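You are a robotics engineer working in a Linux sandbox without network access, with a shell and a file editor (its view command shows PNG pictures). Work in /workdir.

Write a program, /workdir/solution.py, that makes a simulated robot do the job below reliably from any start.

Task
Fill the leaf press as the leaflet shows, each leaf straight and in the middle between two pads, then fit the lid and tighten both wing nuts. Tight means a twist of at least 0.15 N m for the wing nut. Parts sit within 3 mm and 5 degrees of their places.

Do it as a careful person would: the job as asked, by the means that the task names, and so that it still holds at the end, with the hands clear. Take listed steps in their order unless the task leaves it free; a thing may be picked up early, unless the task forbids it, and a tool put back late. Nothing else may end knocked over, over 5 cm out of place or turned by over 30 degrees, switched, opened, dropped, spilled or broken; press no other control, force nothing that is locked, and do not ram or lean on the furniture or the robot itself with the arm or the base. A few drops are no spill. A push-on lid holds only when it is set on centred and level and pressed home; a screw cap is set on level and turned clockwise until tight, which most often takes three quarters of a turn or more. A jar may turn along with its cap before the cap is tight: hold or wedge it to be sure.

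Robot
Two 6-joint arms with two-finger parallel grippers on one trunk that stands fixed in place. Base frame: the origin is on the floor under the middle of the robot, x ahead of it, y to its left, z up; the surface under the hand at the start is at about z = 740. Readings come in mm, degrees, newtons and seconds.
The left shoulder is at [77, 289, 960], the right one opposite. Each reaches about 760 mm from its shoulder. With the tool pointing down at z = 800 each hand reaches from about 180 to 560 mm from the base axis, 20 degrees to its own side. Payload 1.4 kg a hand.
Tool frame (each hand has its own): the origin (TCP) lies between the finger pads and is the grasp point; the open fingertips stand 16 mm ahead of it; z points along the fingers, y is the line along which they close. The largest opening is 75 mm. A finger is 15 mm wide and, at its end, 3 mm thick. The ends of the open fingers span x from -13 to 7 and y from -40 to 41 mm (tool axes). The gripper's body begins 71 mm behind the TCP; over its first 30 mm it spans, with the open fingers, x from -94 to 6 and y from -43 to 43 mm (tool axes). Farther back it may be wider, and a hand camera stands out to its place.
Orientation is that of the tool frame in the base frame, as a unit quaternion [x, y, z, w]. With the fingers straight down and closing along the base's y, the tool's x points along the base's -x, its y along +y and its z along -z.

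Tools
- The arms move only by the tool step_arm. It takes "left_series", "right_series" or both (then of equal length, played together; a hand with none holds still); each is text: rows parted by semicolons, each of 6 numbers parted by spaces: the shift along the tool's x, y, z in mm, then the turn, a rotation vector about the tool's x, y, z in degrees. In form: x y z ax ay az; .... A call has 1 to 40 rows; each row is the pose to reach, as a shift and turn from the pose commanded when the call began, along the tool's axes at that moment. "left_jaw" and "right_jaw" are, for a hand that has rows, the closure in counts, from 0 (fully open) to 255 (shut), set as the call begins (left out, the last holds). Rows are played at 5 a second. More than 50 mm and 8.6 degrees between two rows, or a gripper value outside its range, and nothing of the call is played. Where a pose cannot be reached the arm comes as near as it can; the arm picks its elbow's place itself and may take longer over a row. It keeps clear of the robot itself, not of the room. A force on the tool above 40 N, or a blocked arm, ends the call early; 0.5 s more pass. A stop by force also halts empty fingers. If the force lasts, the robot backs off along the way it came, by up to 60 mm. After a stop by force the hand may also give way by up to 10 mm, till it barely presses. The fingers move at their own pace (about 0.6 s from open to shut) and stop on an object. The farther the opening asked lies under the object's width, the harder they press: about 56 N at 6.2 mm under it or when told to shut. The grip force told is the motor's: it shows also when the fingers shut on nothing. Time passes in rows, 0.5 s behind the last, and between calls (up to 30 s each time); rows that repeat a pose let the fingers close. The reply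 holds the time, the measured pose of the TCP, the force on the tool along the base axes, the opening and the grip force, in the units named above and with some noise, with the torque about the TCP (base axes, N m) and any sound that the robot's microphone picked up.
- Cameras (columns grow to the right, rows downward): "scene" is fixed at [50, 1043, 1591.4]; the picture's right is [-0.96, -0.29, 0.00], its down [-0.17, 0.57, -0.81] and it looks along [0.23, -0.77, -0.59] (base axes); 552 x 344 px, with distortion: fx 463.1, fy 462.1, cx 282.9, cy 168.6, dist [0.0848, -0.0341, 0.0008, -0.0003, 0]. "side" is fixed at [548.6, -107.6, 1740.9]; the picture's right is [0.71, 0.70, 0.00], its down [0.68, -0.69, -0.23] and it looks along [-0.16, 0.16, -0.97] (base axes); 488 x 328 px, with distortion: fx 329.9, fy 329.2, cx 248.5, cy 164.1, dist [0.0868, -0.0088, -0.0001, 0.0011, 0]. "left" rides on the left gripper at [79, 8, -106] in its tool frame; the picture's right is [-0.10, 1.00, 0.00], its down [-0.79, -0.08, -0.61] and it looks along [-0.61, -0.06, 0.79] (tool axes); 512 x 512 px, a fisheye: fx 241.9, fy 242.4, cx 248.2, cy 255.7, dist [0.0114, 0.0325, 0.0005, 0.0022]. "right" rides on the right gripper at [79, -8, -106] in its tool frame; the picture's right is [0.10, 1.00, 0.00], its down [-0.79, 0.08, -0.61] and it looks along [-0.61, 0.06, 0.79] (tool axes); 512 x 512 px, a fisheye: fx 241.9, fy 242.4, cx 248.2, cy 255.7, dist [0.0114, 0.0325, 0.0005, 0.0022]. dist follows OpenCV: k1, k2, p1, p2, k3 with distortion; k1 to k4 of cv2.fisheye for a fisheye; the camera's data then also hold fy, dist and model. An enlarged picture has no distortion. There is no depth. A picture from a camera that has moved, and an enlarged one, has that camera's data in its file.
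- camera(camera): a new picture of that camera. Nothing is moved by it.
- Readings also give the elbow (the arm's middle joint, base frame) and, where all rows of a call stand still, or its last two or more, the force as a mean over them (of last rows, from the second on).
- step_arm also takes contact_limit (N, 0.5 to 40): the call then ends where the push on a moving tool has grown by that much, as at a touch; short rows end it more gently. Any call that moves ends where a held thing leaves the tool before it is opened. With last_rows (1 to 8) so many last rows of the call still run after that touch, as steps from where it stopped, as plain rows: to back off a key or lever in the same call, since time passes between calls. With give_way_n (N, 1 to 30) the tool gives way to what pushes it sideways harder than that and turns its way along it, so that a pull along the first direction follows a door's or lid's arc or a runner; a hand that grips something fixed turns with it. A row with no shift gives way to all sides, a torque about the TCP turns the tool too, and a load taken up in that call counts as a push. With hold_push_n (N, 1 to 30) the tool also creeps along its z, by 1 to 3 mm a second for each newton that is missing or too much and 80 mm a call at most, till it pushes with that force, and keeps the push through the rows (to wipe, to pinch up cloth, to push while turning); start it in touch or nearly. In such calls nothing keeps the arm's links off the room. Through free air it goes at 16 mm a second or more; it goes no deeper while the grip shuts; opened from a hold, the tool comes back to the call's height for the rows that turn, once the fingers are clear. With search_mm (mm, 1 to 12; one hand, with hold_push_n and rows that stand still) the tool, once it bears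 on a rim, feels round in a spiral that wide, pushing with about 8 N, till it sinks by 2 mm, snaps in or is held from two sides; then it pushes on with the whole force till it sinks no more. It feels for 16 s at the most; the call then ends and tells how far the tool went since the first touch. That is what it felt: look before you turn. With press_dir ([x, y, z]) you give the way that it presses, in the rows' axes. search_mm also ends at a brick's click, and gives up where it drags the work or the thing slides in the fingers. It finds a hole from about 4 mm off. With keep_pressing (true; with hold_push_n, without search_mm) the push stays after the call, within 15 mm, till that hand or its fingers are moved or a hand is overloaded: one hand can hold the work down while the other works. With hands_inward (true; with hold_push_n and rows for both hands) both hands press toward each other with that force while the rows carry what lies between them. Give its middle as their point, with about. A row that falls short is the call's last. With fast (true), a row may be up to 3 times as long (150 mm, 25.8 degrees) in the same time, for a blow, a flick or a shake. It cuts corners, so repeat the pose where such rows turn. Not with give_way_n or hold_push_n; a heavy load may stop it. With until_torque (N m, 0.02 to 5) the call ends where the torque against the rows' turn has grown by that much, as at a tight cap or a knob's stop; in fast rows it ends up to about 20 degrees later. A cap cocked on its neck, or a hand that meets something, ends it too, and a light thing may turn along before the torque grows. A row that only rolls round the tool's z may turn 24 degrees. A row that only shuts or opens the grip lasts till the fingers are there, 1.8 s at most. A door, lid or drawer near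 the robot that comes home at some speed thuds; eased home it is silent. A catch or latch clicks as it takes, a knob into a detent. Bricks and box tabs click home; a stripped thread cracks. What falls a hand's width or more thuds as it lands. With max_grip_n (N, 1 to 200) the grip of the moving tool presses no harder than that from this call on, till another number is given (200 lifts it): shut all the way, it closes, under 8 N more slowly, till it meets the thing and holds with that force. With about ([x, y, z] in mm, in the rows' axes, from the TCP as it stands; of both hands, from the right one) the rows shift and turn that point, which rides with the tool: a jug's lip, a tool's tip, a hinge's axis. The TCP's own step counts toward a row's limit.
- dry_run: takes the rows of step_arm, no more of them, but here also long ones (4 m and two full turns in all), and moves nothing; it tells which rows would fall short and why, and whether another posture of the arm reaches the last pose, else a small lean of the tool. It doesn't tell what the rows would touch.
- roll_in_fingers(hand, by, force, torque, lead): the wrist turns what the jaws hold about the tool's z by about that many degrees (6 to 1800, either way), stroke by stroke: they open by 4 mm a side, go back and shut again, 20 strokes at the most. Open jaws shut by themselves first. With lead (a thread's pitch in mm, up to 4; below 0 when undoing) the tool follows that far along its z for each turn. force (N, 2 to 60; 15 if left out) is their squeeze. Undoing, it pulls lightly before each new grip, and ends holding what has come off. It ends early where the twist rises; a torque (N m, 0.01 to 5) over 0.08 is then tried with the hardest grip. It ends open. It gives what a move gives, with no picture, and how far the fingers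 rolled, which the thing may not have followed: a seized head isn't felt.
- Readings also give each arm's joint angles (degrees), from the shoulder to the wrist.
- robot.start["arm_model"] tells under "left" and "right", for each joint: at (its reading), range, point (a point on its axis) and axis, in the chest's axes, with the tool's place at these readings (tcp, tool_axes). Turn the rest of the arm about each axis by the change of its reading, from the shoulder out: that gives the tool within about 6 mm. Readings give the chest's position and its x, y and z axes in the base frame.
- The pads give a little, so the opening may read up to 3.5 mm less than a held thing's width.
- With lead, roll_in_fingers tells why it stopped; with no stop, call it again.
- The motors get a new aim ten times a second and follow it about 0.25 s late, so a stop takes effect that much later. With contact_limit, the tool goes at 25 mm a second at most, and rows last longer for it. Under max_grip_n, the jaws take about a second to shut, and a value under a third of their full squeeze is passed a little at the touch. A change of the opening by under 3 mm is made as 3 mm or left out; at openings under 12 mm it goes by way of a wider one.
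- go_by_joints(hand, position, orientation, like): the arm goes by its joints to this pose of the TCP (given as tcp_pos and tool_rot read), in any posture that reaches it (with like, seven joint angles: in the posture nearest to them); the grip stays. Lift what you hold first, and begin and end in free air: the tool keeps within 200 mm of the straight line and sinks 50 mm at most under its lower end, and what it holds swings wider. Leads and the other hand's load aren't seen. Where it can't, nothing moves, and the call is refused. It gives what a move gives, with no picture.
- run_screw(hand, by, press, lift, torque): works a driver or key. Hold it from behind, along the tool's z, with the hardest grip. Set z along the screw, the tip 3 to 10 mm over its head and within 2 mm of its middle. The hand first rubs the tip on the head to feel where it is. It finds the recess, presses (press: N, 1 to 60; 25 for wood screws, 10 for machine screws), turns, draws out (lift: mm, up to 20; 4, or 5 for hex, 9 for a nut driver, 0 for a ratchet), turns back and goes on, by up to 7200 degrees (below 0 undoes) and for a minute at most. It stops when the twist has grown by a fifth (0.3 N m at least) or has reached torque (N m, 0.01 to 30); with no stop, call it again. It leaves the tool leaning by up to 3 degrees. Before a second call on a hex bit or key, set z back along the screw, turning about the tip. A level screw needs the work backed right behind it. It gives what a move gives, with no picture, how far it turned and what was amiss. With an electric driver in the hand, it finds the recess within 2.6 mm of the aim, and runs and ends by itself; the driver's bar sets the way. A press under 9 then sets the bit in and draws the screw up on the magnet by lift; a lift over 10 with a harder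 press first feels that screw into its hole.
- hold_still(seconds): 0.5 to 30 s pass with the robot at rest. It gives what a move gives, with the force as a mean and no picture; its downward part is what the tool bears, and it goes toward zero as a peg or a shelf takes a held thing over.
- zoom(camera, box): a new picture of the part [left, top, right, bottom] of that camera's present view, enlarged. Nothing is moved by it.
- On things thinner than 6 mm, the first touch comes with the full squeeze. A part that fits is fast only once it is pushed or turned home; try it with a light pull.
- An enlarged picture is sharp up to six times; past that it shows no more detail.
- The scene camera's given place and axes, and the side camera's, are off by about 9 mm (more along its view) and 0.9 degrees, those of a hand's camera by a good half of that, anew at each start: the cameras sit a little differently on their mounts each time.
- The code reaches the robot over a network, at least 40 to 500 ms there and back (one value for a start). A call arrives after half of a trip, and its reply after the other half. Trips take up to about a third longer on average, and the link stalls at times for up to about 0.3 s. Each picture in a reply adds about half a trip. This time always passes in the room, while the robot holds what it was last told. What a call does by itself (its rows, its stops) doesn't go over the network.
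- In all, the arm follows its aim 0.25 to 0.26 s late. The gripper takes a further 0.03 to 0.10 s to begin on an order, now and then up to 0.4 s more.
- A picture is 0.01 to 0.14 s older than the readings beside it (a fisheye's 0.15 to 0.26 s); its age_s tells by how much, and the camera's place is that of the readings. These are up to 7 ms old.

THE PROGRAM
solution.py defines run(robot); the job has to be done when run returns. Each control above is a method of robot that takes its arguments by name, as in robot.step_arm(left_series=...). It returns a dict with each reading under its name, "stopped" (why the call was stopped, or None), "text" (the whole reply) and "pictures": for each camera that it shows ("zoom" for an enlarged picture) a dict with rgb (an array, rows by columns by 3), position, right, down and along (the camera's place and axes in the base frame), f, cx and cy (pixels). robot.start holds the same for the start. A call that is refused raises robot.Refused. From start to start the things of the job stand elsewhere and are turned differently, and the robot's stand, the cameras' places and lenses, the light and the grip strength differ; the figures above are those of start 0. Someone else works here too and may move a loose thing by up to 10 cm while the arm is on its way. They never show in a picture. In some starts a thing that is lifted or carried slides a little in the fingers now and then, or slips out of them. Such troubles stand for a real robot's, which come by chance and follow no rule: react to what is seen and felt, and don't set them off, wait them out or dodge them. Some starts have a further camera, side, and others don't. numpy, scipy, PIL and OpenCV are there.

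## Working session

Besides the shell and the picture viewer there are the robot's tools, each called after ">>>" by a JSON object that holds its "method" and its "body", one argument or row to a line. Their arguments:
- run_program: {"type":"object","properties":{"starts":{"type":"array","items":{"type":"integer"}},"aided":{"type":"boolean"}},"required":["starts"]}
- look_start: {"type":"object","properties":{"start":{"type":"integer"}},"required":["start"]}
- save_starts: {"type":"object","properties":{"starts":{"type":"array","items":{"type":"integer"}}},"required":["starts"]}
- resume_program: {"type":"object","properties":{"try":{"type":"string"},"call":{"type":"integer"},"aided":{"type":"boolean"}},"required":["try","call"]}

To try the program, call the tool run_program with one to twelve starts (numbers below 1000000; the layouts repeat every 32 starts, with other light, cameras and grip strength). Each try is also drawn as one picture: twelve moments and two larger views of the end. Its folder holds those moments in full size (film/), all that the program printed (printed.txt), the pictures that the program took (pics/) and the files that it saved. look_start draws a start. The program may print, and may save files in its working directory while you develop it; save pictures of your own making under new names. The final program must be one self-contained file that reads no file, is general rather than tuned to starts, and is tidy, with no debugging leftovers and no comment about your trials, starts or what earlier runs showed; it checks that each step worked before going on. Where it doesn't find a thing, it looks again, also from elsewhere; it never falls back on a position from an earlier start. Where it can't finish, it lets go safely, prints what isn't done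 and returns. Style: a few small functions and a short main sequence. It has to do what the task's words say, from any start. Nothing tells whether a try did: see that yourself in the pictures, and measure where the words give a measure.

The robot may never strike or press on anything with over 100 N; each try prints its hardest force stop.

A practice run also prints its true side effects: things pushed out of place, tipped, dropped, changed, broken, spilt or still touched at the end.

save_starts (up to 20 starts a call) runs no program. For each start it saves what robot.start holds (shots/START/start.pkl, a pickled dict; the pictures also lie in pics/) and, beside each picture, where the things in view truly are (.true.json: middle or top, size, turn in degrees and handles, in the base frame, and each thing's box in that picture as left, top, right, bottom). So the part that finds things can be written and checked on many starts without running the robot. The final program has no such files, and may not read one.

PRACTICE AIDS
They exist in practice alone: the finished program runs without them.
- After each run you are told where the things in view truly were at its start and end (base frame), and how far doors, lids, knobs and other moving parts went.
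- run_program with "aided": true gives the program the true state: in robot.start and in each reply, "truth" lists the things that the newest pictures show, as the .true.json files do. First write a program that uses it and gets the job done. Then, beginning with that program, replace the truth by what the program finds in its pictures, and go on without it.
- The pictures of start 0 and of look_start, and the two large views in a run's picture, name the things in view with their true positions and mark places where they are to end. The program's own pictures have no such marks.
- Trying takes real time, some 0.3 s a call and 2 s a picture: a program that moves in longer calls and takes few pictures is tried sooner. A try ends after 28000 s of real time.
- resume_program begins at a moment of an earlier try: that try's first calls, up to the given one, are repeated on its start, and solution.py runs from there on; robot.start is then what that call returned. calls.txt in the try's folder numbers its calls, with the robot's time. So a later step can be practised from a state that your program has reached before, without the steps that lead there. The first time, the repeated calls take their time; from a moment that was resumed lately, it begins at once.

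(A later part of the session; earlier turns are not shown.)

```bash
cd /workdir; cat src/a_geometry.py src/b_shapes.py
```

```text
"""Fills a leaf press with pads and leaves, fits the lid and tightens both wing nuts.

Lengths are in mm and angles in degrees unless a name says otherwise. Poses are 4 x 4 matrices.
The arms' readings are only roughly true, so every grasp and every placing is measured with the
hand's camera, by fitting the known outline of the part to an enlarged picture.
"""
from contextlib import suppress
from itertools import islice, product

import cv2
import numpy as np
from numpy.linalg import inv, norm
from scipy.spatial.transform import Rotation

TABLE = 740.0
UP = np.array([0.0, 0.0, 1.0])


class Trouble(Exception):
    """A step did not work out."""


# ---------------------------------------------------------------- geometry

def shift(x=0.0, y=0.0, z=0.0):
    T = np.eye(4)
    T[:3, 3] = x, y, z
    return T


def turn(x=0.0, y=0.0, z=0.0):
    """A turn given as a rotation vector."""
    T = np.eye(4)
    T[:3, :3] = cv2.Rodrigues(np.radians([x, y, z]))[0]
    return T


def from_six(v):
    return shift(*v[:3]) @ turn(*v[3:])


def to_six(T):
    return np.r_[T[:3, 3], np.degrees(cv2.Rodrigues(T[:3, :3])[0][:, 0])]


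def frame(origin, axes):
    T = shift(*origin)
    T[:3, :3] = Rotation.from_matrix(np.array(axes).T).as_matrix()
    return T


def carry(T, points):
    return np.asarray(points, float) @ T[:3, :3].T + T[:3, 3]


def level(x, y, z, yaw):
    return shift(x, y, z) @ turn(z=yaw)


def yaw_of(T):
    return np.degrees(np.arctan2(T[1, 0], T[0, 0]))


def tilt_of(T):
    return np.degrees(np.arccos(np.clip(T[2, 2], -1, 1)))


def flattened(T, pivot=np.zeros(3), height=None):
    """The level pose that leaves a point of the part where T has it, or puts it at the given height."""
    x, y, z = carry(T, pivot)
    return level(x, y, z if height is None else height, yaw_of(T)) @ shift(*-pivot)


def wrap(angle, period=360):
    return (angle + period / 2) % period - period / 2


def same_way(T, like):
    """Of the two poses of a part whose ends look alike, the one that points as another does."""
    return T @ turn(z=180 * round(wrap(yaw_of(like) - yaw_of(T)) / 180))


def apart(A, B):
    """Level distance between two poses."""
    return norm(A[:2, 3] - B[:2, 3])


def between(A, B, share):
    v = to_six(inv(A) @ B)
    return A @ from_six(v * share)


def box(x, y, low, high):
    return np.array([[i * x, j * y, z] for i in (-1, 1) for j in (-1, 1) for z in (low, high)], float)


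def circle(x, radius, z, count=20):
    a = np.linspace(0, 2 * np.pi, count, endpoint=False)
    return np.c_[x + radius * np.cos(a), radius * np.sin(a), np.full(count, z)]


def cylinder(x, radius, low, high):
    return np.r_[circle(x, radius, low), circle(x, radius, high)]


def rectangle(x, y, z):
    return np.array([[x, y, z], [-x, y, z], [-x, -y, z], [x, -y, z]], float)

# ---------------------------------------------------------------- what the parts look like

HALF_LENGTH, HALF_WIDTH = 80.0, 28.0
BOLT_X, BOLT_RADIUS, BOLT_TOP, CHAMFER, HOLE_RADIUS = 66.0, 3.0, 56.2, 0.6, 4.0
ENDS = (-BOLT_X, BOLT_X)
TURNING_PLAY = 0.7
"""How far a layer may be turned against the bolts."""
BOARD, PAD, LEAF, REST, FEET = 12.0, 4.5, 2.0, 12.0, 2.0
FULL = 2 * BOARD + 4 * PAD + 3 * LEAF
HUB_RADIUS, HUB_HEIGHT, WING_HALF = 7.5, 8.5, 1.4
WING = [(5.9, 2.2), (17.4, 7.8), (18.3, 9.2), (19.5, 17.2), (17.5, 20.1), (11.3, 20.1), (5.2, 8.1)]
NUT_RESTS = [(turn(), 180, 1), (turn(x=116), 360, 1)] + [(turn(x=90) @ turn(z=roll), 360, 5) for roll in (-17, 17)]
"""How a loose nut may rest, after what turn it looks the same again, and by how much it may rock."""
NUT_LOOKS = 0.98
"""Shiny brass loses its very edge in a picture, so a nut looks this much smaller."""
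TIP, OPEN = 16.0, 75.0
PALM = box(50, 50, -160, -71) + [-44, 0, 0]
BLADES = {
    "red": [0.8, 2.9, 4.2, 5.7, 8.1, 11.1, 13.1, 13.0, 12.1, 12.8, 15.8, 18.9,
            19.2, 16.7, 14.2, 14.3, 16.1, 16.9, 14.7, 10.9, 8.0, 6.6, 4.8, 0.7],
    "yellow": [1.1, 5.1, 8.0, 10.5, 12.6, 14.5, 15.9, 17.2, 18.2, 18.8, 19.3, 19.4,
               19.3, 19.0, 18.3, 17.4, 16.3, 14.9, 13.3, 11.5, 9.4, 7.1, 4.4, 0.5],
    "green": [1.3, 7.8, 11.1, 13.7, 15.6, 17.0, 18.1, 18.8, 19.2, 19.4, 19.3, 18.9,
              18.4, 17.7, 16.8, 15.8, 14.5, 13.1, 11.6, 9.9, 8.1, 6.1, 3.9, 0.6],
}
"""Half widths of each leaf from stem to tip, at the stations below."""
STATIONS = np.linspace(-42, 50, 24)

INKS = {
    "wood": lambda r, g, b: r - 0.8 * g,
    "pad": lambda r, g, b: 0.6 * b,
    "red": lambda r, g, b: 0.6 * (r - g),
    "yellow": lambda r, g, b: 0.6 * (g - b) + 0.15 * r,
    "green": lambda r, g, b: 0.6 * (g - b),
    "brass": lambda r, g, b: 120 * np.clip((r - b) / (np.maximum(r, g) + 20), 0.05, 0.62),
}
"""For each material, a mix of the colour channels that drops where its outline is left."""


def colour_mask(material, rgb):
    """Which pixels have the material's colour."""
    r, g, b = np.moveaxis(rgb, -1, 0)
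    value = np.maximum(rgb.max(-1), 1)
    red, yellow = (r - g) / value, (g - b) / value
    table = (red < -0.035) & (yellow > 0.03) & (yellow < 0.33)
    if material == "table":
        return table
    if material == "wood":
        return (red > 0.005) & (red < 0.33) & (yellow > 0.075) & (yellow < 0.4) & (value > 105)
    if material == "pad":
        return (abs(red) < 0.1) & (abs(yellow) < 0.11) & (red + yellow < 0.17) & (value > 110) & ~table
    if material == "red":
        return (red > 0.33) & (yellow < 0.36 * red) & (value > 90)
    if material == "yellow":
        bleached = (value > 210) & (red > -0.06) & (yellow > 0.14 + 1.3 * np.maximum(red, 0))
        return bleached | (red > 0) & (red < 0.33) & (yellow > 0.36) & (value > 120)
    if material == "green":
        return (red < -0.1) & (yellow > np.where(value > 215, 0.25, 0.34)) & (value > 70)
    return (red > -0.08) & (red < 0.45) & (red + yellow > 0.36) & (yellow > 0.24) & (value > 20)


class Shape:
    """A part's outline in its own frame, whose origin is in the middle of its underside.

    solids are convex pieces that merge into one silhouette, loops are flat outlines, holes are
    rims with the material outside, and posts are bare steel that stands in front of the rest.
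    slop is how far the real outline may stray from this one.
    """

    def __init__(self, material, solids=(), loops=(), holes=(), posts=(), slop=0.0):
        self.material, self.solids, self.loops, self.holes, self.posts = material, solids, loops, holes, posts
        self.slop, self.points = slop, np.vstack([*solids, *loops, *posts])
        self.spacing = np.clip(max(norm(np.ptp(piece, axis=0)) for piece in [*solids, *loops, *posts]) / 70, 0.6, 2.5)


def bolts(height, ends=ENDS):
    """What stands out of a press that is filled to this height."""
    return [np.r_[cylinder(x, BOLT_RADIUS, height, BOLT_TOP - CHAMFER), circle(x, BOLT_RADIUS - CHAMFER, BOLT_TOP)]
            for x in ends]


def top_shape(height):
    """A press that is filled to this height. Its layers have some play on the bolts."""
    if height == BOARD:
        return Shape("wood", solids=[box(HALF_LENGTH, HALF_WIDTH, 0, BOARD)], posts=bolts(BOARD))
    if height < FULL:
        return Shape("pad", loops=[rectangle(HALF_LENGTH, HALF_WIDTH, height)], slop=1.6)
    return Shape("wood", solids=[box(HALF_LENGTH, HALF_WIDTH, 0, FULL)], slop=1.6)


def rims(z):
    return [circle(x, HOLE_RADIUS, z) for x in ENDS]


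def leaf_shape(colour):
    edge = np.c_[np.r_[-50, STATIONS], np.r_[0.7, BLADES[colour]], np.full(len(STATIONS) + 1, LEAF)]
    return Shape(colour, loops=[np.r_[edge, edge[::-1] * [1, -1, 1]]])


def nut_shape(T=np.eye(4)):
    wing = np.array([[x, y, z] for x, z in WING for y in (-WING_HALF, WING_HALF)])
    pieces = cylinder(0, HUB_RADIUS, 0, HUB_HEIGHT), wing, wing * [-1, 1, 1]
    return Shape("brass", solids=[carry(T, NUT_LOOKS * piece) for piece in pieces])


def finger_outline(width, sign):
    """The end of one finger as the hand's camera sees it, in the tool frame."""
    edge = [(-17, 0, 0.5), (-5.5, 0, 15.8), (5, 0, 15.8), (6, 1.6, 16), (6, 3, 14.2), (6, 5, 2.5), (6, 7.3, -10)]
    return (np.array(edge) + [0, width / 2, 0]) * [1, sign, 1]


def finger_solid(width, sign):
    corners = [(-5.5, 0, 16), (6, 0, 16), (6, 3, 15), (-5.5, 3, 16),
               (6, 0, -71), (6, 34, -71), (-94, 0, -71), (-94, 12, -71)]
    return (np.array(corners) + [0, width / 2, 0]) * [1, sign, 1]


def finger_backs(width):
    """Points up the outside of both fingers."""
    return np.array([(x, sign * (width / 2 + 3 + 22 * share), TIP - 96 * share) for sign in (-1, 1)
                     for share in np.linspace(0, 1, 7) for x in (6, -6 - 44 * share)])


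def fingertips(width):
    return box(5.75, width / 2 + 1.5, TIP, TIP)


def lowest(T, points):
    return carry(T, points)[:, 2].min()


def hull(width):
    """Points on the gripper's body, wrist, camera and the camera's line of sight, in the tool frame."""
    pieces = ((min(width / 2 + 14, 45), [(-60, -28), (-91, -46), (-45, -71), (6, -71)]),
              (45, [(-94, -100), (-94, -150), (-94, -210), (6, -150)]),
              (18, [(30, -45), (45, -95), (89, -96), (104, -116)]))
    return np.array([(x, y, z) for half, side in pieces for y in np.linspace(-half, half, 4) for x, z in side])


class Kind:
    """One sort of flat part: how it looks, how it is held, and on which side to look for it first."""

    def __init__(self, name, shape, thickness, width, squeeze, depth, side):
        self.name, self.shape, self.thickness, self.side = name, shape, thickness, side
        self.width, self.squeeze, self.depth = width, squeeze, depth
        self.is_leaf = shape.material in BLADES
        self.corners = shape.loops[0] if self.is_leaf else rectangle(HALF_LENGTH, HALF_WIDTH, 0)


BASE = Kind("press base", top_shape(BOARD), BOARD, 56, squeeze=30, depth=0.5, side=0)
LID = Kind("lid", Shape("wood", solids=[box(HALF_LENGTH, HALF_WIDTH, 0, BOARD)], holes=rims(BOARD)),
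           BOARD, 56, squeeze=30, depth=2, side=-1)
BLOTTER = Kind("pad", Shape("pad", loops=[rectangle(HALF_LENGTH, HALF_WIDTH, PAD)], holes=rims(PAD)),
               PAD, 56, squeeze=15, depth=7, side=1)
RED, YELLOW, GREEN = (Kind(colour + " leaf", leaf_shape(colour), LEAF, 40, squeeze=6, depth=7, side=-1)
                      for colour in BLADES)
BOLT_FACE = Shape("steel", loops=[circle(0, 1.95, 0)])
LAYERS = [BLOTTER, RED, BLOTTER, YELLOW, BLOTTER, GREEN, BLOTTER, LID]
NUT = nut_shape()
```

```bash
cd /workdir; cat src/d_arm.py
```

```text
# ---------------------------------------------------------------- arms

JOINTS = [0, 1, 3, 4, 5, 6]
DOWN = np.diag([-1.0, 1.0, -1.0, 1.0])
CRUISE = TABLE + 105
PLAY = 0.15
"""Half the backlash of the first joint."""
ERROR_SPREAD = np.r_[1.5, 2, 2, 3, 3, 4, np.tile([1.5, 1, 1, 1, 1, 0.3], 2), 1, 1, 1, 0.05, 1, 1, 1, 0.6, 0.6, 0.3]
"""How large an arm's errors may be: each joint's offset, slope and bend, three sags, backlash, the hand's pose."""
LEAST_BEND = 28.0
"""The arm cannot be steered with a straighter elbow."""
MARGINS = np.array([3.0, 3.0, 5.0, 3.0, 3.0, 3.0])
AMPLE, SCANT = 1.25, 0.8
"""What share of these margins to the joints' limits a plan leaves, and what will do once things are in place."""
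BEAM_FRONT, BEAM_BOTTOM, BEAM_TOP, FOOT_RADIUS = 165.0, 784.0, 864.0, 76.0
"""The beam that bears the arms, and each arm's foot on it."""
GIVE = np.array([0.14, 0.33, 0.29, 0.23, 0.2, 0.16])
"""How far each joint trails its command through friction."""


def pointing(yaw=0.0, tilt=0.0, lean=0.0):
    """A hand that points down, tilted about its closing line and leaning across it."""
    return turn(z=yaw) @ turn(x=lean) @ turn(y=-tilt) @ DOWN


def hand_at(x, y, z, yaw=0.0, tilt=0.0):
    return shift(x, y, z) @ pointing(yaw, tilt)


def tips_at(x, y, z, yaw=0.0, tilt=0.0):
    """A hand whose fingertips are over x, y and reach down to z."""
    return hand_at(x, y, z + 5.75 * abs(np.sin(np.radians(tilt))), yaw, tilt) @ shift(z=-TIP)


class Arm:
    """One arm. All poses that go in and out are true ones, as far as its calibration knows."""

    def __init__(self, robot, side):
        self.robot, self.side, self.sign = robot, side, 1 if side == "left" else -1
        start, model = robot.start, robot.start["arm_model"][side]
        chest = frame(start["chest position"], start["chest axes"])
        self.rest = np.array(model["at"])[JOINTS]
        self.limits = np.array(model["range"])[JOINTS].T
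        self.limits[0, 2] = LEAST_BEND
        self.pivots = carry(chest, np.array(model["point"])[JOINTS])
        axes = np.array(model["axis"])[JOINTS] @ chest[:3, :3].T
        self.axes = axes / norm(axes, axis=1)[:, None]
        self.rest_pose = chest @ frame(model["tcp"], model["tool_axes"])
        self.errors = np.zeros(len(ERROR_SPREAD))
        self.holding, self.source, self.slack, self.q = [], None, 0.0, self.rest
        self.note(start)
        self.aim, self.way = self.q, np.zeros(6)
        self.lens = start["pictures"][side]
        camera = frame(self.lens["position"], [self.lens[key] for key in ("right", "down", "along")])
        self.mount = inv(self.chain(self.q)[0]) @ camera

    # ------------------------------------------------------------ kinematics

    def chain(self, q):
        """The tool's nominal pose at these joint angles, and the joints' pivots and axes."""
        T, pivots, axes = np.eye(4), [], []
        for pivot, axis, angle in zip(self.pivots, self.axes, q - self.rest):
            pivots.append(T[:3, :3] @ pivot + T[:3, 3])
            axes.append(T[:3, :3] @ axis)
            step = turn(*(axis * angle))
            step[:3, 3] = pivot - step[:3, :3] @ pivot
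            T = T @ step
        return T @ self.rest_pose, np.array(pivots), np.array(axes)

    def error_terms(self, q, slack):
        """How much each entry of the error vector adds to each joint angle."""
        T, pivots, axes = self.chain(q)
        lever = (np.cross(carry(T, PALM.mean(0)) - pivots, -UP) * axes).sum(1) / 300
        away = np.radians(q - [30, 45, 75, 55, 90, 0])
        sag, play = np.diag(lever)[:, 1:4], np.eye(6)[:, :1] * slack / PLAY
        return np.c_[np.eye(6), np.diag(np.sin(away)), np.diag(1 - np.cos(away)), sag, play]

    def joint_errors(self, q, slack):
        return self.error_terms(q, slack) @ self.errors[:-6] + np.eye(6)[0] * slack

    def true_pose(self, q, slack=0.0):
        return self.chain(q + self.joint_errors(q, slack))[0] @ from_six(self.errors[-6:])

    def nominal_joints(self, T, q, limits=(-360, 360)):
        """Joint angles near q that bring the nominal tool to T, and how far it then misses."""
        last = np.inf
        for _ in range(25):
            now, pivots, axes = self.chain(q)
            miss = np.r_[T[:3, 3] - now[:3, 3], 3 * now[:3, :3] @ to_six(inv(now) @ T)[3:]]
            if norm(miss) < 0.02 or abs(last - norm(miss)) < 0.05:
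                break
            last = norm(miss)
            slope = np.c_[np.radians(np.cross(axes, now[:3, 3] - pivots)), 3 * axes].T
            step = np.linalg.solve(slope.T @ slope + 0.01 * np.eye(6), slope.T @ miss)
            q = np.clip(q + step * min(1, 40 / abs(step).max()), *limits)
        return q, norm(miss)

    def solve(self, T, near=None, room=0.4, slack=0.0):
        """The joint angles that truly reach T with some room to their limits, or None."""
        limits = self.limits + room * np.array([MARGINS, -MARGINS])
        T = T @ inv(from_six(self.errors[-6:]))
        q = self.first_guess(T) if near is None else near
        for _ in range(2):
            errors = self.joint_errors(q, slack)
            q, miss = self.nominal_joints(T, q + errors, limits + errors)
            q = q - errors
            if miss > 0.5:
                return None
        return q

    def posture(self, T, near=None, room=0.4, slack=0.0):
        """The same for a pose that has to be reached."""
        q = self.solve(T, near, room, slack)
        if q is None:
            raise Trouble(f"the {self.side} hand cannot reach its aim")
        return q

    def gap_to_robot(self, q, width):
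        """How far the hand is from the beam and from the arm's foot."""
        points = carry(self.chain(q)[0], np.r_[hull(width), finger_backs(width)])
        x, _, z = points.T
        beam = np.max([x - BEAM_FRONT, BEAM_BOTTOM - z, z - BEAM_TOP], axis=0)
        return min(beam.min(), norm(points[:, :2] - self.pivots[0, :2], axis=1).min() - FOOT_RADIUS)

    def first_guess(self, T):
        """A posture that faces T and has the wrist rolled about right."""
        facing = carry(self.rest_pose, PALM.mean(0))
        swing = wrap(self.bearing(carry(T, PALM.mean(0))) - self.bearing(facing))
        q = np.r_[self.rest[0] + swing * self.axes[0, 2], 45, 80, 45, 90, self.rest[5]]
        now, _, axes = self.chain(q)
        roll = wrap(np.degrees(np.arctan2(T[1, 1], T[0, 1]) - np.arctan2(now[1, 1], now[0, 1])))
        q[5] = wrap(q[5] + roll * np.sign(axes[5, 2]))
        return q

    def bearing(self, point):
        """The direction in which a point lies from the arm's foot."""
        return np.degrees(np.arctan2(*(point[:2] - self.pivots[0, :2])[::-1]))

    def distance(self, point):
        return norm(point[:2] - self.pivots[0, :2])

    # ------------------------------------------------------------ moving

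    def note(self, reply, path=()):
        """Takes this arm's readings from a reply."""
        side = self.side
        reading = shift(*reply[side + "_tcp_pos"])
        reading[:3, :3] = Rotation.from_quat(reply[side + "_tool_rot"]).as_matrix()
        q = self.nominal_joints(reading, np.array(reply[side + "_joint angles"])[JOINTS])[0]
        for step in np.diff([self.q[0], *(posture[0] for posture in path if abs(posture[0] - q[0]) > 0.6), q[0]]):
            self.slack = np.clip(self.slack - step, -PLAY, PLAY)
        self.q, self.reply = q, reply
        self.width = reply[side + "_gripper_width"]
        self.force = np.array(reply[side + "_ft_force"])
        self.moment = np.array(reply[side + "_moment"])

    @property
    def pose(self):
        return self.true_pose(self.q, self.slack)

    def rows(self, postures):
        """Rows for step_arm that lead each joint by as much as it trails."""
        origin, anchor, row, rows = inv(self.chain(self.aim + GIVE * self.way)[0]), self.aim, np.zeros(6), []
        for q in postures:
            moves = abs(q - anchor) > 0.06
            self.way, anchor = np.where(moves, np.sign(q - anchor), self.way), np.where(moves, q, anchor)
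            before, row = row, to_six(origin @ self.chain(q + GIVE * self.way)[0])
            if norm(row[3:] - before[3:]) > 180:
                row[3:] *= 1 - 360 / norm(row[3:])
            rows.append(" ".join(f"{x:.2f}" for x in row))
        self.aim = postures[-1]
        return ";".join(rows)

    def step(self, path, **options):
        """One call of step_arm. Returns how far the hand is then off its aim."""
        try:
            self.note(self.robot.step_arm(**{self.side + "_series": self.rows(path)}, **options), path)
        except self.robot.Refused as refusal:
            self.aim = self.q
            raise Trouble(f"a move was refused: {refusal}") from refusal
        return norm(to_six(inv(self.chain(self.aim)[0]) @ self.chain(self.q)[0]) * [1, 1, 1, 2, 2, 2])

    def play(self, postures, width=None, **options):
        """Runs through these joint postures, five a second, and waits for the arm. Returns why it stopped, or None."""
        if width is not None and not self.holding:
            options[self.side + "_jaw"] = int(round(255 * (1 - np.clip(width / OPEN, 0, 1))))
        for first in range(0, len(postures), 40):
            behind = self.step(postures[first:first + 40], **options)
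            for _ in range(3):
                if behind > 7 and not self.reply["stopped"]:
                    before, behind = behind, self.step([self.aim] * 3)
                    if before - behind < 1:
                        break
            if self.reply["stopped"] or behind > 30:
                self.aim, stopped = self.q, self.reply["stopped"] or "the arm fell short"
                if self.holding and "left the tool" in stopped:
                    self.source = None
                    raise Trouble(f"a part has slipped out of the {self.side} hand")
                return stopped
        return None

    def run(self, postures, width=None):
        """The same for a move that nothing should stop."""
        stopped = self.play(postures, width)
        if stopped:
            raise Trouble(f"the {self.side} arm was stopped: {stopped}")

    def swing(self, start, goal, step=35.0):
        """Postures from one to another, evenly spaced in the joints."""
        probes = [self.chain(start + (goal - start) * share)[0] for share in np.linspace(0, 1, 9)]
        moves = np.array([to_six(inv(a) @ b) for a, b in zip(probes, probes[1:])])
        count = int(8 * max(norm(moves[:, :3], axis=1).max() / step, norm(moves[:, 3:], axis=1).max() / 7.3)) + 1
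        return [start + (goal - start) * (i + 1) / count for i in range(count)]

    def slide(self, T, step=12.0):
        """Moves along a straight line from where the hand is."""
        begin, postures = self.pose, [self.q]
        move = to_six(inv(begin) @ T)
        for share in np.linspace(0, 1, int(max(norm(move[:3]) / step, norm(move[3:]) / 7)) + 2)[1:]:
            postures.append(self.posture(between(begin, T, share), postures[-1], slack=self.slack))
        self.aim = self.q
        self.play(postures[1:] + postures[-1:])

    def settle(self, T, within=0.8, tries=5):
        """Comes down to T in free air, again and again from the same side, until the hand is there."""
        goal = self.posture(T, self.q, slack=-PLAY)
        above = self.posture(shift(z=5) @ T, goal, room=0.1, slack=-PLAY)
        run_up = np.r_[-0.45, (np.sign(above - goal) * np.maximum(abs(above - goal), 0.45))[1:]]
        approach = [goal + run_up * share for share in (1, 0.7, 0.45, 0.27, 0.14, 0.05, 0, 0)]
        for attempt in range(tries):
            self.aim = self.q if attempt == 0 else (self.aim + self.q) / 2
            self.run(self.swing(self.q, approach[0], step=12) + approach)
            self.slack = -PLAY
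            if norm(to_six(inv(T) @ self.pose) * [1, 1, 0.6, 0.4, 0.4, 1]) < within:
                break

    def land(self, T):
        """Goes on down from T until something holds the hand up, and eases off. Returns the height it got to."""
        self.settle(T, within=0.7, tries=3)
        for depth in np.arange(3, 18, 1.5):
            self.run([self.posture(shift(z=-depth) @ T, self.aim, slack=self.slack)] * 2)
            if self.pose[2, 3] > T[2, 3] - depth + 3.2:
                break
        height = self.pose[2, 3]
        self.run([(self.aim + 2 * self.q) / 3])
        return height

    def travel(self, T, width=None, height=CRUISE):
        """Goes to T by way of a height at which it clears everything on the table."""
        goal = self.posture(T)
        self.aim = self.q
        rise, drop = self.climb(self.pose, self.q, height, bend=35), self.climb(T, goal, height, bend=35)
        self.run(rise)
        self.run(self.swing(self.aim, (drop or [goal])[-1]) + drop[-2::-1] + [goal, goal], width)
        if norm(self.pose[:3, 3] - T[:3, 3]) > 9:
            self.aim = self.q
            self.run(self.swing(self.q, goal, step=12) + [goal])

    def climb(self, T, q, height, step=20.0, room=0.7, bend=0.0):
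        """Postures that lift the hand from T to a height.

        At the end of its reach it draws back as it rises, and after the first step also to keep the elbow bent.
        """
        postures = []
        inward = self.pivots[0, :2] - T[:2, 3]
        while T[2, 3] < height - 1:
            rise = min(step, height - T[2, 3])
            ways = (shift(*(back * rise * inward / norm(inward)), rise) @ T for back in (0, 0.25, 0.5, 1))
            best = None
            for raised in ways:
                higher = self.solve(raised, q, room)
                if higher is not None:
                    best = raised, higher
                    if not postures or higher[2] > min(bend, q[2]):
                        break
            if best is None:
                break
            T, q = best
            postures.append(q)
        return postures

    def rise(self, height, width=None):
        """Lifts the hand by so much, as straight as its reach allows. The fingers get a head start."""
        self.aim = self.q
        postures = self.climb(self.pose, self.q, self.pose[2, 3] + height, step=8.0)
        self.run(postures if width is None else [self.q] + postures, width)

    def over(self, T, height):
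        """The pose that the hand has when it has risen from T by so much."""
        q = self.posture(T)
        return self.true_pose(([q] + self.climb(T, q, T[2, 3] + height, room=1.05))[-1])

    def reaches(self, *poses, room=AMPLE, width=OPEN):
        q = None
        for T in poses:
            q = self.solve(T, q, room)
            if q is None or self.gap_to_robot(q, width) < 6 * room:
                return False
        return True

    def can_grasp(self, T, spare=7):
        """Whether the hand reaches T with a little to spare, as a closer look may show the thing farther out or in."""
        outward = turn(z=self.bearing(T[:3, 3]))[:2, 0]
        return self.reaches(T, shift(*outward * spare, 10) @ T, shift(-spare / 2) @ T)

    def grip(self, force):
        """Shuts the fingers and waits until they hold."""
        self.play([self.aim] * (4 if force > 8 else 14), 0, max_grip_n=force)

    def take(self, force, load):
        """Grips a thing, given as points in the tool frame, and notes where it came from."""
        self.grip(force)
        self.holding, self.source = [load], self.pose

    def release(self, width=OPEN):
        self.holding, self.source = [], None
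        self.play([self.aim] * 3, width)

    def let_fall(self, width, height):
        """Lets go and rises in one move, since the fingers' motion shakes the arm and would let it sink."""
        self.holding, self.source = [], None
        self.rise(height, width)

    # ------------------------------------------------------------ the hand's camera

    def blockers(self):
        """What hides the table from a camera: the hand and what it holds."""
        pieces = [finger_solid(self.width, -1), finger_solid(self.width, 1), PALM, *self.holding]
        return [carry(self.pose, piece) for piece in pieces]

    def face(self, point, distance, yaw=0.0, tilt=0.0):
        """Points the open hand at a place from a distance, as nearly turned and tilted as asked as it can."""
        tilts = sorted(np.r_[tilt, np.arange(-24, 50, 8)], key=lambda other: abs(other - tilt - 1))
        for farther, share, tilt in product((0, 40), (1, 0.5, 0), tilts):
            T = hand_at(*point, self.bearing(point) + yaw * share, tilt) @ shift(z=-distance - farther)
            if self.reaches(T):
                return self.travel(T, OPEN)
        raise Trouble(f"the {self.side} hand cannot get near enough to look")

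    def look(self):
        picture = self.robot.camera(camera=self.side)["pictures"][self.side]
        return View(picture, self.pose @ self.mount, self.blockers())

    def look_closely(self, points, margin=10.0, blockers=()):
        """An enlarged picture that shows these points."""
        wide = View(self.lens, self.pose @ self.mount)
        uv = np.clip(wide.pixels(points), 30, wide.size - 30)
        room = margin / wide.mm_per_pixel(points)[:, None]
        low, high = np.maximum((uv - room).min(0), 30), np.minimum((uv + room).max(0), wide.size - 30)
        middle, half = (low + high) / 2, np.maximum((high - low) / 2, 42)
        corners = np.clip(np.r_[middle - half, middle + half], 0, wide.size.min())
        picture = self.robot.zoom(camera=self.side, box=[int(x) for x in corners])["pictures"]["zoom"]
        return View(picture, self.pose @ self.mount, [*self.blockers(), *blockers])

    def find_fingers(self):
        """Where the fingers show up, against where they should."""
        shape = Shape("finger", loops=[finger_outline(self.width, sign) for sign in (-1, 1)])
        view = View(self.look_closely(carry(self.pose, shape.points), margin=14).lens, self.mount)
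        guesses = [shift(x, y) for x in (0, -6, 6) for y in (0, -8, 8)]
        return best_fit(view, shape, guesses, [8, 8, 8, 0.3, 0.3, 0.3], enough=1)

    def measure_load(self, shape, guess, spread=(8, 3, 5, 4, 10, 4), view=None):
        """The pose of the held part in the hand, from a new picture unless one is given."""
        T = self.pose @ guess
        view = view or self.look_closely(carry(T, shape.points), margin=14)
        view = View(view.lens, self.pose @ self.mount, self.blockers()[:3])
        guesses = [T @ shift(x, 0, z) @ turn(y=pitch) for pitch, z, x in product((0, -8, 8), (0, -5), (0, -7, 7))]
        fits = best_fit(view, shape, [T], spread, reach=1.2), best_fit(view, shape, guesses, spread, reach=5)
        found = max(fits, key=lambda found: found.score + 0.4 * found.share("hole"))
        if found.score < 0.7:
            raise Trouble(f"the {self.side} hand does not hold the part as it should")
        held = inv(self.pose) @ found.pose
        self.holding = [carry(held, shape.points)]
        return held


class Calibration:
    """Works out both arms' errors from all sightings of parts that lie level at a known height."""

    NOISE = np.diag([0.3, 0.3, 0.5, 0.3, 0.25, 0.1]) ** 2

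    def __init__(self, arms):
        self.arms, self.marks, self.sightings = arms, [], []

    def new_mark(self, pose):
        self.marks.append(pose)
        return len(self.marks) - 1

    def knows(self, arm):
        return any(sighting[0] is arm for sighting in self.sightings)

    def add(self, arm, mark, found):
        """Takes in one sighting of a mark and returns the level pose that it gives."""
        weight = np.linalg.cholesky(inv(4 * inv(found.firmness + 1e-3 * np.eye(6)) + self.NOISE)).T
        seen = inv(arm.pose) @ found.pose
        self.sightings.append((arm, arm.q, arm.slack, mark, seen, weight))
        for _ in range(3):
            self.improve()
        off = to_six(inv(self.marks[mark]) @ arm.pose @ seen)
        free = [0, 1, 2, 5]
        x, y, z, yaw = np.linalg.lstsq(np.r_[weight[:, free], [[0, 0, 1, 0]]], np.r_[weight @ off, 0], rcond=None)[0]
        return self.marks[mark] @ level(x, y, z, yaw)

    def improve(self):
        """One step of robust least squares over the errors and the marks' places."""
        count = len(ERROR_SPREAD)
        stiffness = np.r_[np.tile(ERROR_SPREAD ** -2, 2), np.full(3 * len(self.marks), 1e-4)]
        normal = np.diag(stiffness)
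        pull = -stiffness * np.r_[self.arms[0].errors, self.arms[1].errors, np.zeros(3 * len(self.marks))]
        for arm, q, slack, mark, seen, weight in self.sightings:
            hand, pivots, axes = arm.chain(q + arm.joint_errors(q, slack))
            part, back = hand @ from_six(arm.errors[-6:]) @ seen, self.marks[mark][:3, :3].T
            pivots, axes = np.r_[pivots, [hand[:3, 3]] * 3], np.r_[axes, hand[:3, :3].T]
            turns = np.r_[back @ np.radians(np.cross(axes, part[:3, 3] - pivots)).T, back @ axes.T]
            shifts = np.r_[back @ hand[:3, :3], np.zeros((3, 3))]
            slope = np.zeros((6, len(pull)))
            first = self.arms.index(arm) * count
            slope[:, first:first + count] = np.c_[turns[:, :6] @ arm.error_terms(q, slack), shifts, turns[:, 6:]]
            slope[[0, 1, 5], 2 * count + 3 * mark + np.arange(3)] = -1
            slope, misfit = weight @ slope, weight @ to_six(inv(self.marks[mark]) @ part)
            trust = 1 / np.sqrt(1 + misfit @ misfit / 25)
            normal += trust * slope.T @ slope
            pull -= trust * slope.T @ misfit
        step = np.linalg.solve(normal, pull)
        for arm, change in zip(self.arms, step[:2 * count].reshape(2, -1)):
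            arm.errors = arm.errors + change
        self.marks = [T @ level(x, y, 0, yaw) for T, (x, y, yaw) in zip(self.marks, step[2 * count:].reshape(-1, 3))]
```

```bash
cd /workdir; cat src/e_cell.py
```

```text
# ---------------------------------------------------------------- the workplace

LOOKOUTS = [(390, 350), (570, 340), (390, 120), (570, 120), (390, -110), (570, -120), (400, -300)]
"""Places to look at; together their pictures cover what the hands can reach."""
CALIBRATION_VIEWS = [(0, 10), (-80, 0), (40, 25), (80, 0), (-40, 20), (0, 35)]
ROUGHLY = (20, 20, 12, 10, 8, 10)


class Cell:
    """Both arms and what is known of the table and the press."""

    def __init__(self, robot):
        self.arms = self.left, self.right = Arm(robot, "left"), Arm(robot, "right")
        self.calibration, self.chart = Calibration(self.arms), Chart()
        self.press, self.lid, self.layers, self.leaf_flip, self.nuts = None, None, [], 0, {}
        self.parked, self.steadying, self.misses, self.hint = set(), None, 0, None

    @property
    def filling(self):
        """How high the next layer will lie over the underside of the press."""
        return BOARD + sum(kind.thickness for kind in self.layers)

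    @property
    def stack(self):
        """The height of the top layer that is as large as the press."""
        return self.filling - (LEAF if self.layers and self.layers[-1].is_leaf else 0)

    def other(self, arm):
        return self.right if arm is self.left else self.left

    def park(self, arm):
        if arm not in self.parked:
            self.let_go(arm)
            arm.travel(hand_at(290, arm.sign * 400, 930, arm.sign * 15), OPEN)
            self.parked.add(arm)

    def use(self, arm):
        """Gives the table to one arm."""
        self.park(self.other(arm))
        self.let_go(arm)
        self.parked.discard(arm)
        return arm

    def let_go(self, arm):
        if arm is self.steadying:
            self.steadying = None
            arm.release()
            arm.slide(shift(z=35) @ arm.pose @ shift(z=-45))

    def working_arm(self):
        return self.right if self.left in self.parked else self.left

    def by_distance(self, point):
        return sorted(self.arms, key=lambda arm: arm.distance(point))

    def nearest_arm(self, point):
        return self.by_distance(point)[0]

    def lookouts(self, side):
        """Wide pictures from one place after another, beginning on the given side."""
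        for x, y in sorted(LOOKOUTS, key=lambda place: round(abs(place[1] - 110 - 230 * side) / 100)):
            arm = self.use(self.nearest_arm(np.array([x, y])))
            arm.face(np.array([x, y, TABLE]), 200)
            view = arm.look()
            if self.press is not None:
                self.chart.update(view, self.press)
            yield arm, view

    def survey(self):
        self.chart = Chart()
        for _ in self.lookouts(side=1):
            pass

    # ------------------------------------------------------------ finding parts

    def sight(self, arm, kind, guess, margin=16, known=False):
        """Looks closely at a flat part. Returns its pose, or None if it is not there.

        Unless the part is known to be there, its holes or its colour have to tell that it is the right one.
        """
        view = arm.look_closely(carry(guess, kind.shape.points), margin)
        if kind.is_leaf:
            ways = guess, guess @ shift(8) @ turn(z=180)
            fits = [best_fit(view, kind.shape, nearby(T, 5, 4), ROUGHLY) for T in ways]
            found = max(fits, key=lambda found: found.score - found.roughness)
            right = found.score > 0.75 and leaf_colour(view, kind.shape, found.pose) == kind.shape.material
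        else:
            found = best_fit(view, kind.shape, nearby(guess, 8, 4, roll=15), ROUGHLY, reach=8)
            right = found.score > 0.75 and (known or found.share("hole") > 0.3) and not self.is_other(kind, found.pose)
        if not right:
            return None
        return found.pose if tilt_of(found.pose) > 4.5 else flattened(found.pose)

    def locate(self, kind, hint=None):
        """Finds a loose part of this kind, where it was last or else anywhere; of several it takes the handiest."""
        for arm, guess, margin in self.candidates(kind, hint):
            pose = self.sight(arm, kind, guess, margin)
            if pose is not None:
                return shift(z=max(TABLE - lowest(pose, kind.corners * [1, 1, 0]), 0)) @ pose
        raise Trouble(f"no loose {kind.name} is to be seen")

    def candidates(self, kind, hint):
        """Places where such a part may lie, each with the arm whose camera is on it and a margin for the doubt."""
        for yaw in () if hint is None else (0, 70):
            arm = self.use(self.nearest_arm(hint[:3, 3]))
            arm.face(hint[:3, 3], 130, yaw)
            yield arm, hint, 30
            view = arm.look()
            guesses = [T for height in (REST - 4, 35, 52) for T in self.spot(view, kind, height)]
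            yield from ((arm, T, 16) for T in sorted(guesses, key=lambda T: apart(T, hint)) if apart(T, hint) < 130)
        for height, bleached in ((REST - 4, False), (35, False), (REST - 4, True)):
            for arm, view in self.lookouts(kind.side):
                for guess in sorted(self.spot(view, kind, height, bleached), key=lambda T: abs(T[0, 3] - 380)):
                    yield arm, guess, 16

    def spot(self, view, kind, height, bleached=False):
        guesses = spot_flat(view, kind, height, bleached)
        return [T for T in guesses if height > REST or kind.is_leaf or apart(T, self.press) > 30]

    def is_other(self, kind, pose):
        """Whether what looks like a loose pad or lid at this pose is in fact the press, or the lid instead of a pad."""
        off = to_six(inv(self.press) @ pose)
        stacked = norm(off[:2]) < 15 and off[2] < self.filling - 1.5 and tilt_of(pose) < 5
        return stacked or kind is BLOTTER and self.lid is not None and apart(pose, self.lid) < 25

    # ------------------------------------------------------------ the press

    def fit_stack(self, arm, margin=14, hidden=()):
        """A close picture of where the press is thought to be, and the fit of its outline."""
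        shape = top_shape(self.stack)
        blockers = [*hidden, *(self.steadying.blockers() if self.steadying not in (None, arm) else [])]
        view = arm.look_closely(carry(self.press, np.vstack([shape.points, *bolts(BOARD)])), margin, blockers)
        found = best_fit(view, shape, nearby(self.press, 9, 4), (15, 15, 8, 3, 3, 8), reach=8, enough=0.88)
        if not self.layers and found.score < 0.88:
            spots = [same_way(T, self.press) for T in spot_flat(view, LID, FEET, bleached=True)]
            guesses = [T for T in spots if apart(T, self.press) < 70] + [found.pose]
            found = roaming_fit(view, shape, guesses, (20, 20, 24, 10, 10, 10), reach=10, enough=0.88)
        if self.layers and (abs(found.pose[2, 3] - TABLE - FEET) > 12 or tilt_of(found.pose) > 6):
            found = Fit(self.press)
        return view, found

    def sight_press(self, arm, mark=None, margin=14, least=0.7):
        """Measures the press where it is thought to be. Returns the picture, or None if it is not there."""
        view, found = self.fit_stack(arm, margin)
        if found.score < least:
            return None
        top, bare = found.pose, [x for x in ENDS if x not in self.nuts]
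        if self.layers:
            found = fit_bolts(view, top, self.stack, bare) if bare else Fit(top)
        if max(found.share("post"), found.share("tip")) < 0.5 or self.layers and found.share("tip") < 0.5:
            if self.layers != LAYERS:
                return None
            self.press = flattened(top, FULL * UP, TABLE + FEET + FULL)
            return view
        if mark is None:
            mark = self.calibration.new_mark(flattened(found.pose, height=TABLE + FEET))
        self.press = self.calibration.add(arm, mark, found)
        view.camera = arm.pose @ arm.mount
        return view

    def find_press(self):
        """Searches the table for the press."""
        top = BLOTTER if top_shape(self.stack).material == "pad" else LID
        known = self.press
        for bleached in (False, True):
            for arm, view in self.lookouts(BASE.side):
                for guess in spot_flat(view, top, FEET + self.stack - top.thickness, bleached):
                    self.press = flattened(guess if known is None else same_way(guess, known), height=TABLE + FEET)
                    if self.sight_press(arm, margin=22) is not None:
                        return
                    self.press = known
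        raise Trouble("the press is not to be seen")

    def walk_round(self, arm, least=0.7):
        """Measures the press from one side after another until that works. Returns the picture or None."""
        for yaw in (0, -70, 70):
            self.use(arm).face(self.press[:3, 3] + self.stack * UP, 95, yaw)
            view = self.sight_press(arm, least=least)
            if view is not None:
                return view
        return None

    def check_press(self, arm):
        """Measures the press afresh; searches for it if it has been moved."""
        if self.walk_round(arm) is None:
            self.find_press()
            if self.walk_round(arm) is None:
                raise Trouble("the press cannot be measured")

    # ------------------------------------------------------------ calibration

    def align_camera(self, arm):
        """Finds out how the hand's camera really sits, from where it sees the fingers."""
        fits = []
        for x, y in ((400, 130), (420, 20), (400, 260), (480, 130)):
            self.use(arm).face(np.array([x, arm.sign * y, TABLE]), 150)
            fits.append(arm.find_fingers())
            if len(fits) > 1 and max(found.score for found in fits) > 0.93:
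                break
        arm.mount = inv(max(fits, key=lambda found: found.score).pose) @ arm.mount

    def calibrate(self, views):
        """Learns both arms' errors from seeing the press in several postures."""
        mark = self.calibration.new_mark(flattened(self.press, height=TABLE + FEET))
        for arm in sorted(self.arms, key=lambda arm: arm in self.parked):
            missed = 0
            for yaw, tilt in CALIBRATION_VIEWS[:views]:
                self.use(arm).face(self.press[:3, 3], 115, yaw, tilt)
                if self.sight_press(arm, mark, margin=28 if self.calibration.knows(arm) else 55) is None:
                    self.find_press()
                    mark, missed = len(self.calibration.marks) - 1, missed + 1
            if missed > views / 2:
                raise Trouble(f"the {arm.side} hand's camera does not make out the press")


def clears(hand, heights, width=OPEN):
    """Whether the hand's body stays off everything on the table."""
    points = carry(hand, hull(width))
    return (points[:, 2] > heights[cells_of(points)]).all()


def spares_bolts(hand, press, width):
    """Whether the fingers stay off both bolts."""
    x, y, z = carry(inv(press) @ hand, finger_backs(width)).T
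    return ((np.hypot(abs(x) - BOLT_X, y) > 14) | (z > BOLT_TOP + 4)).all()
```

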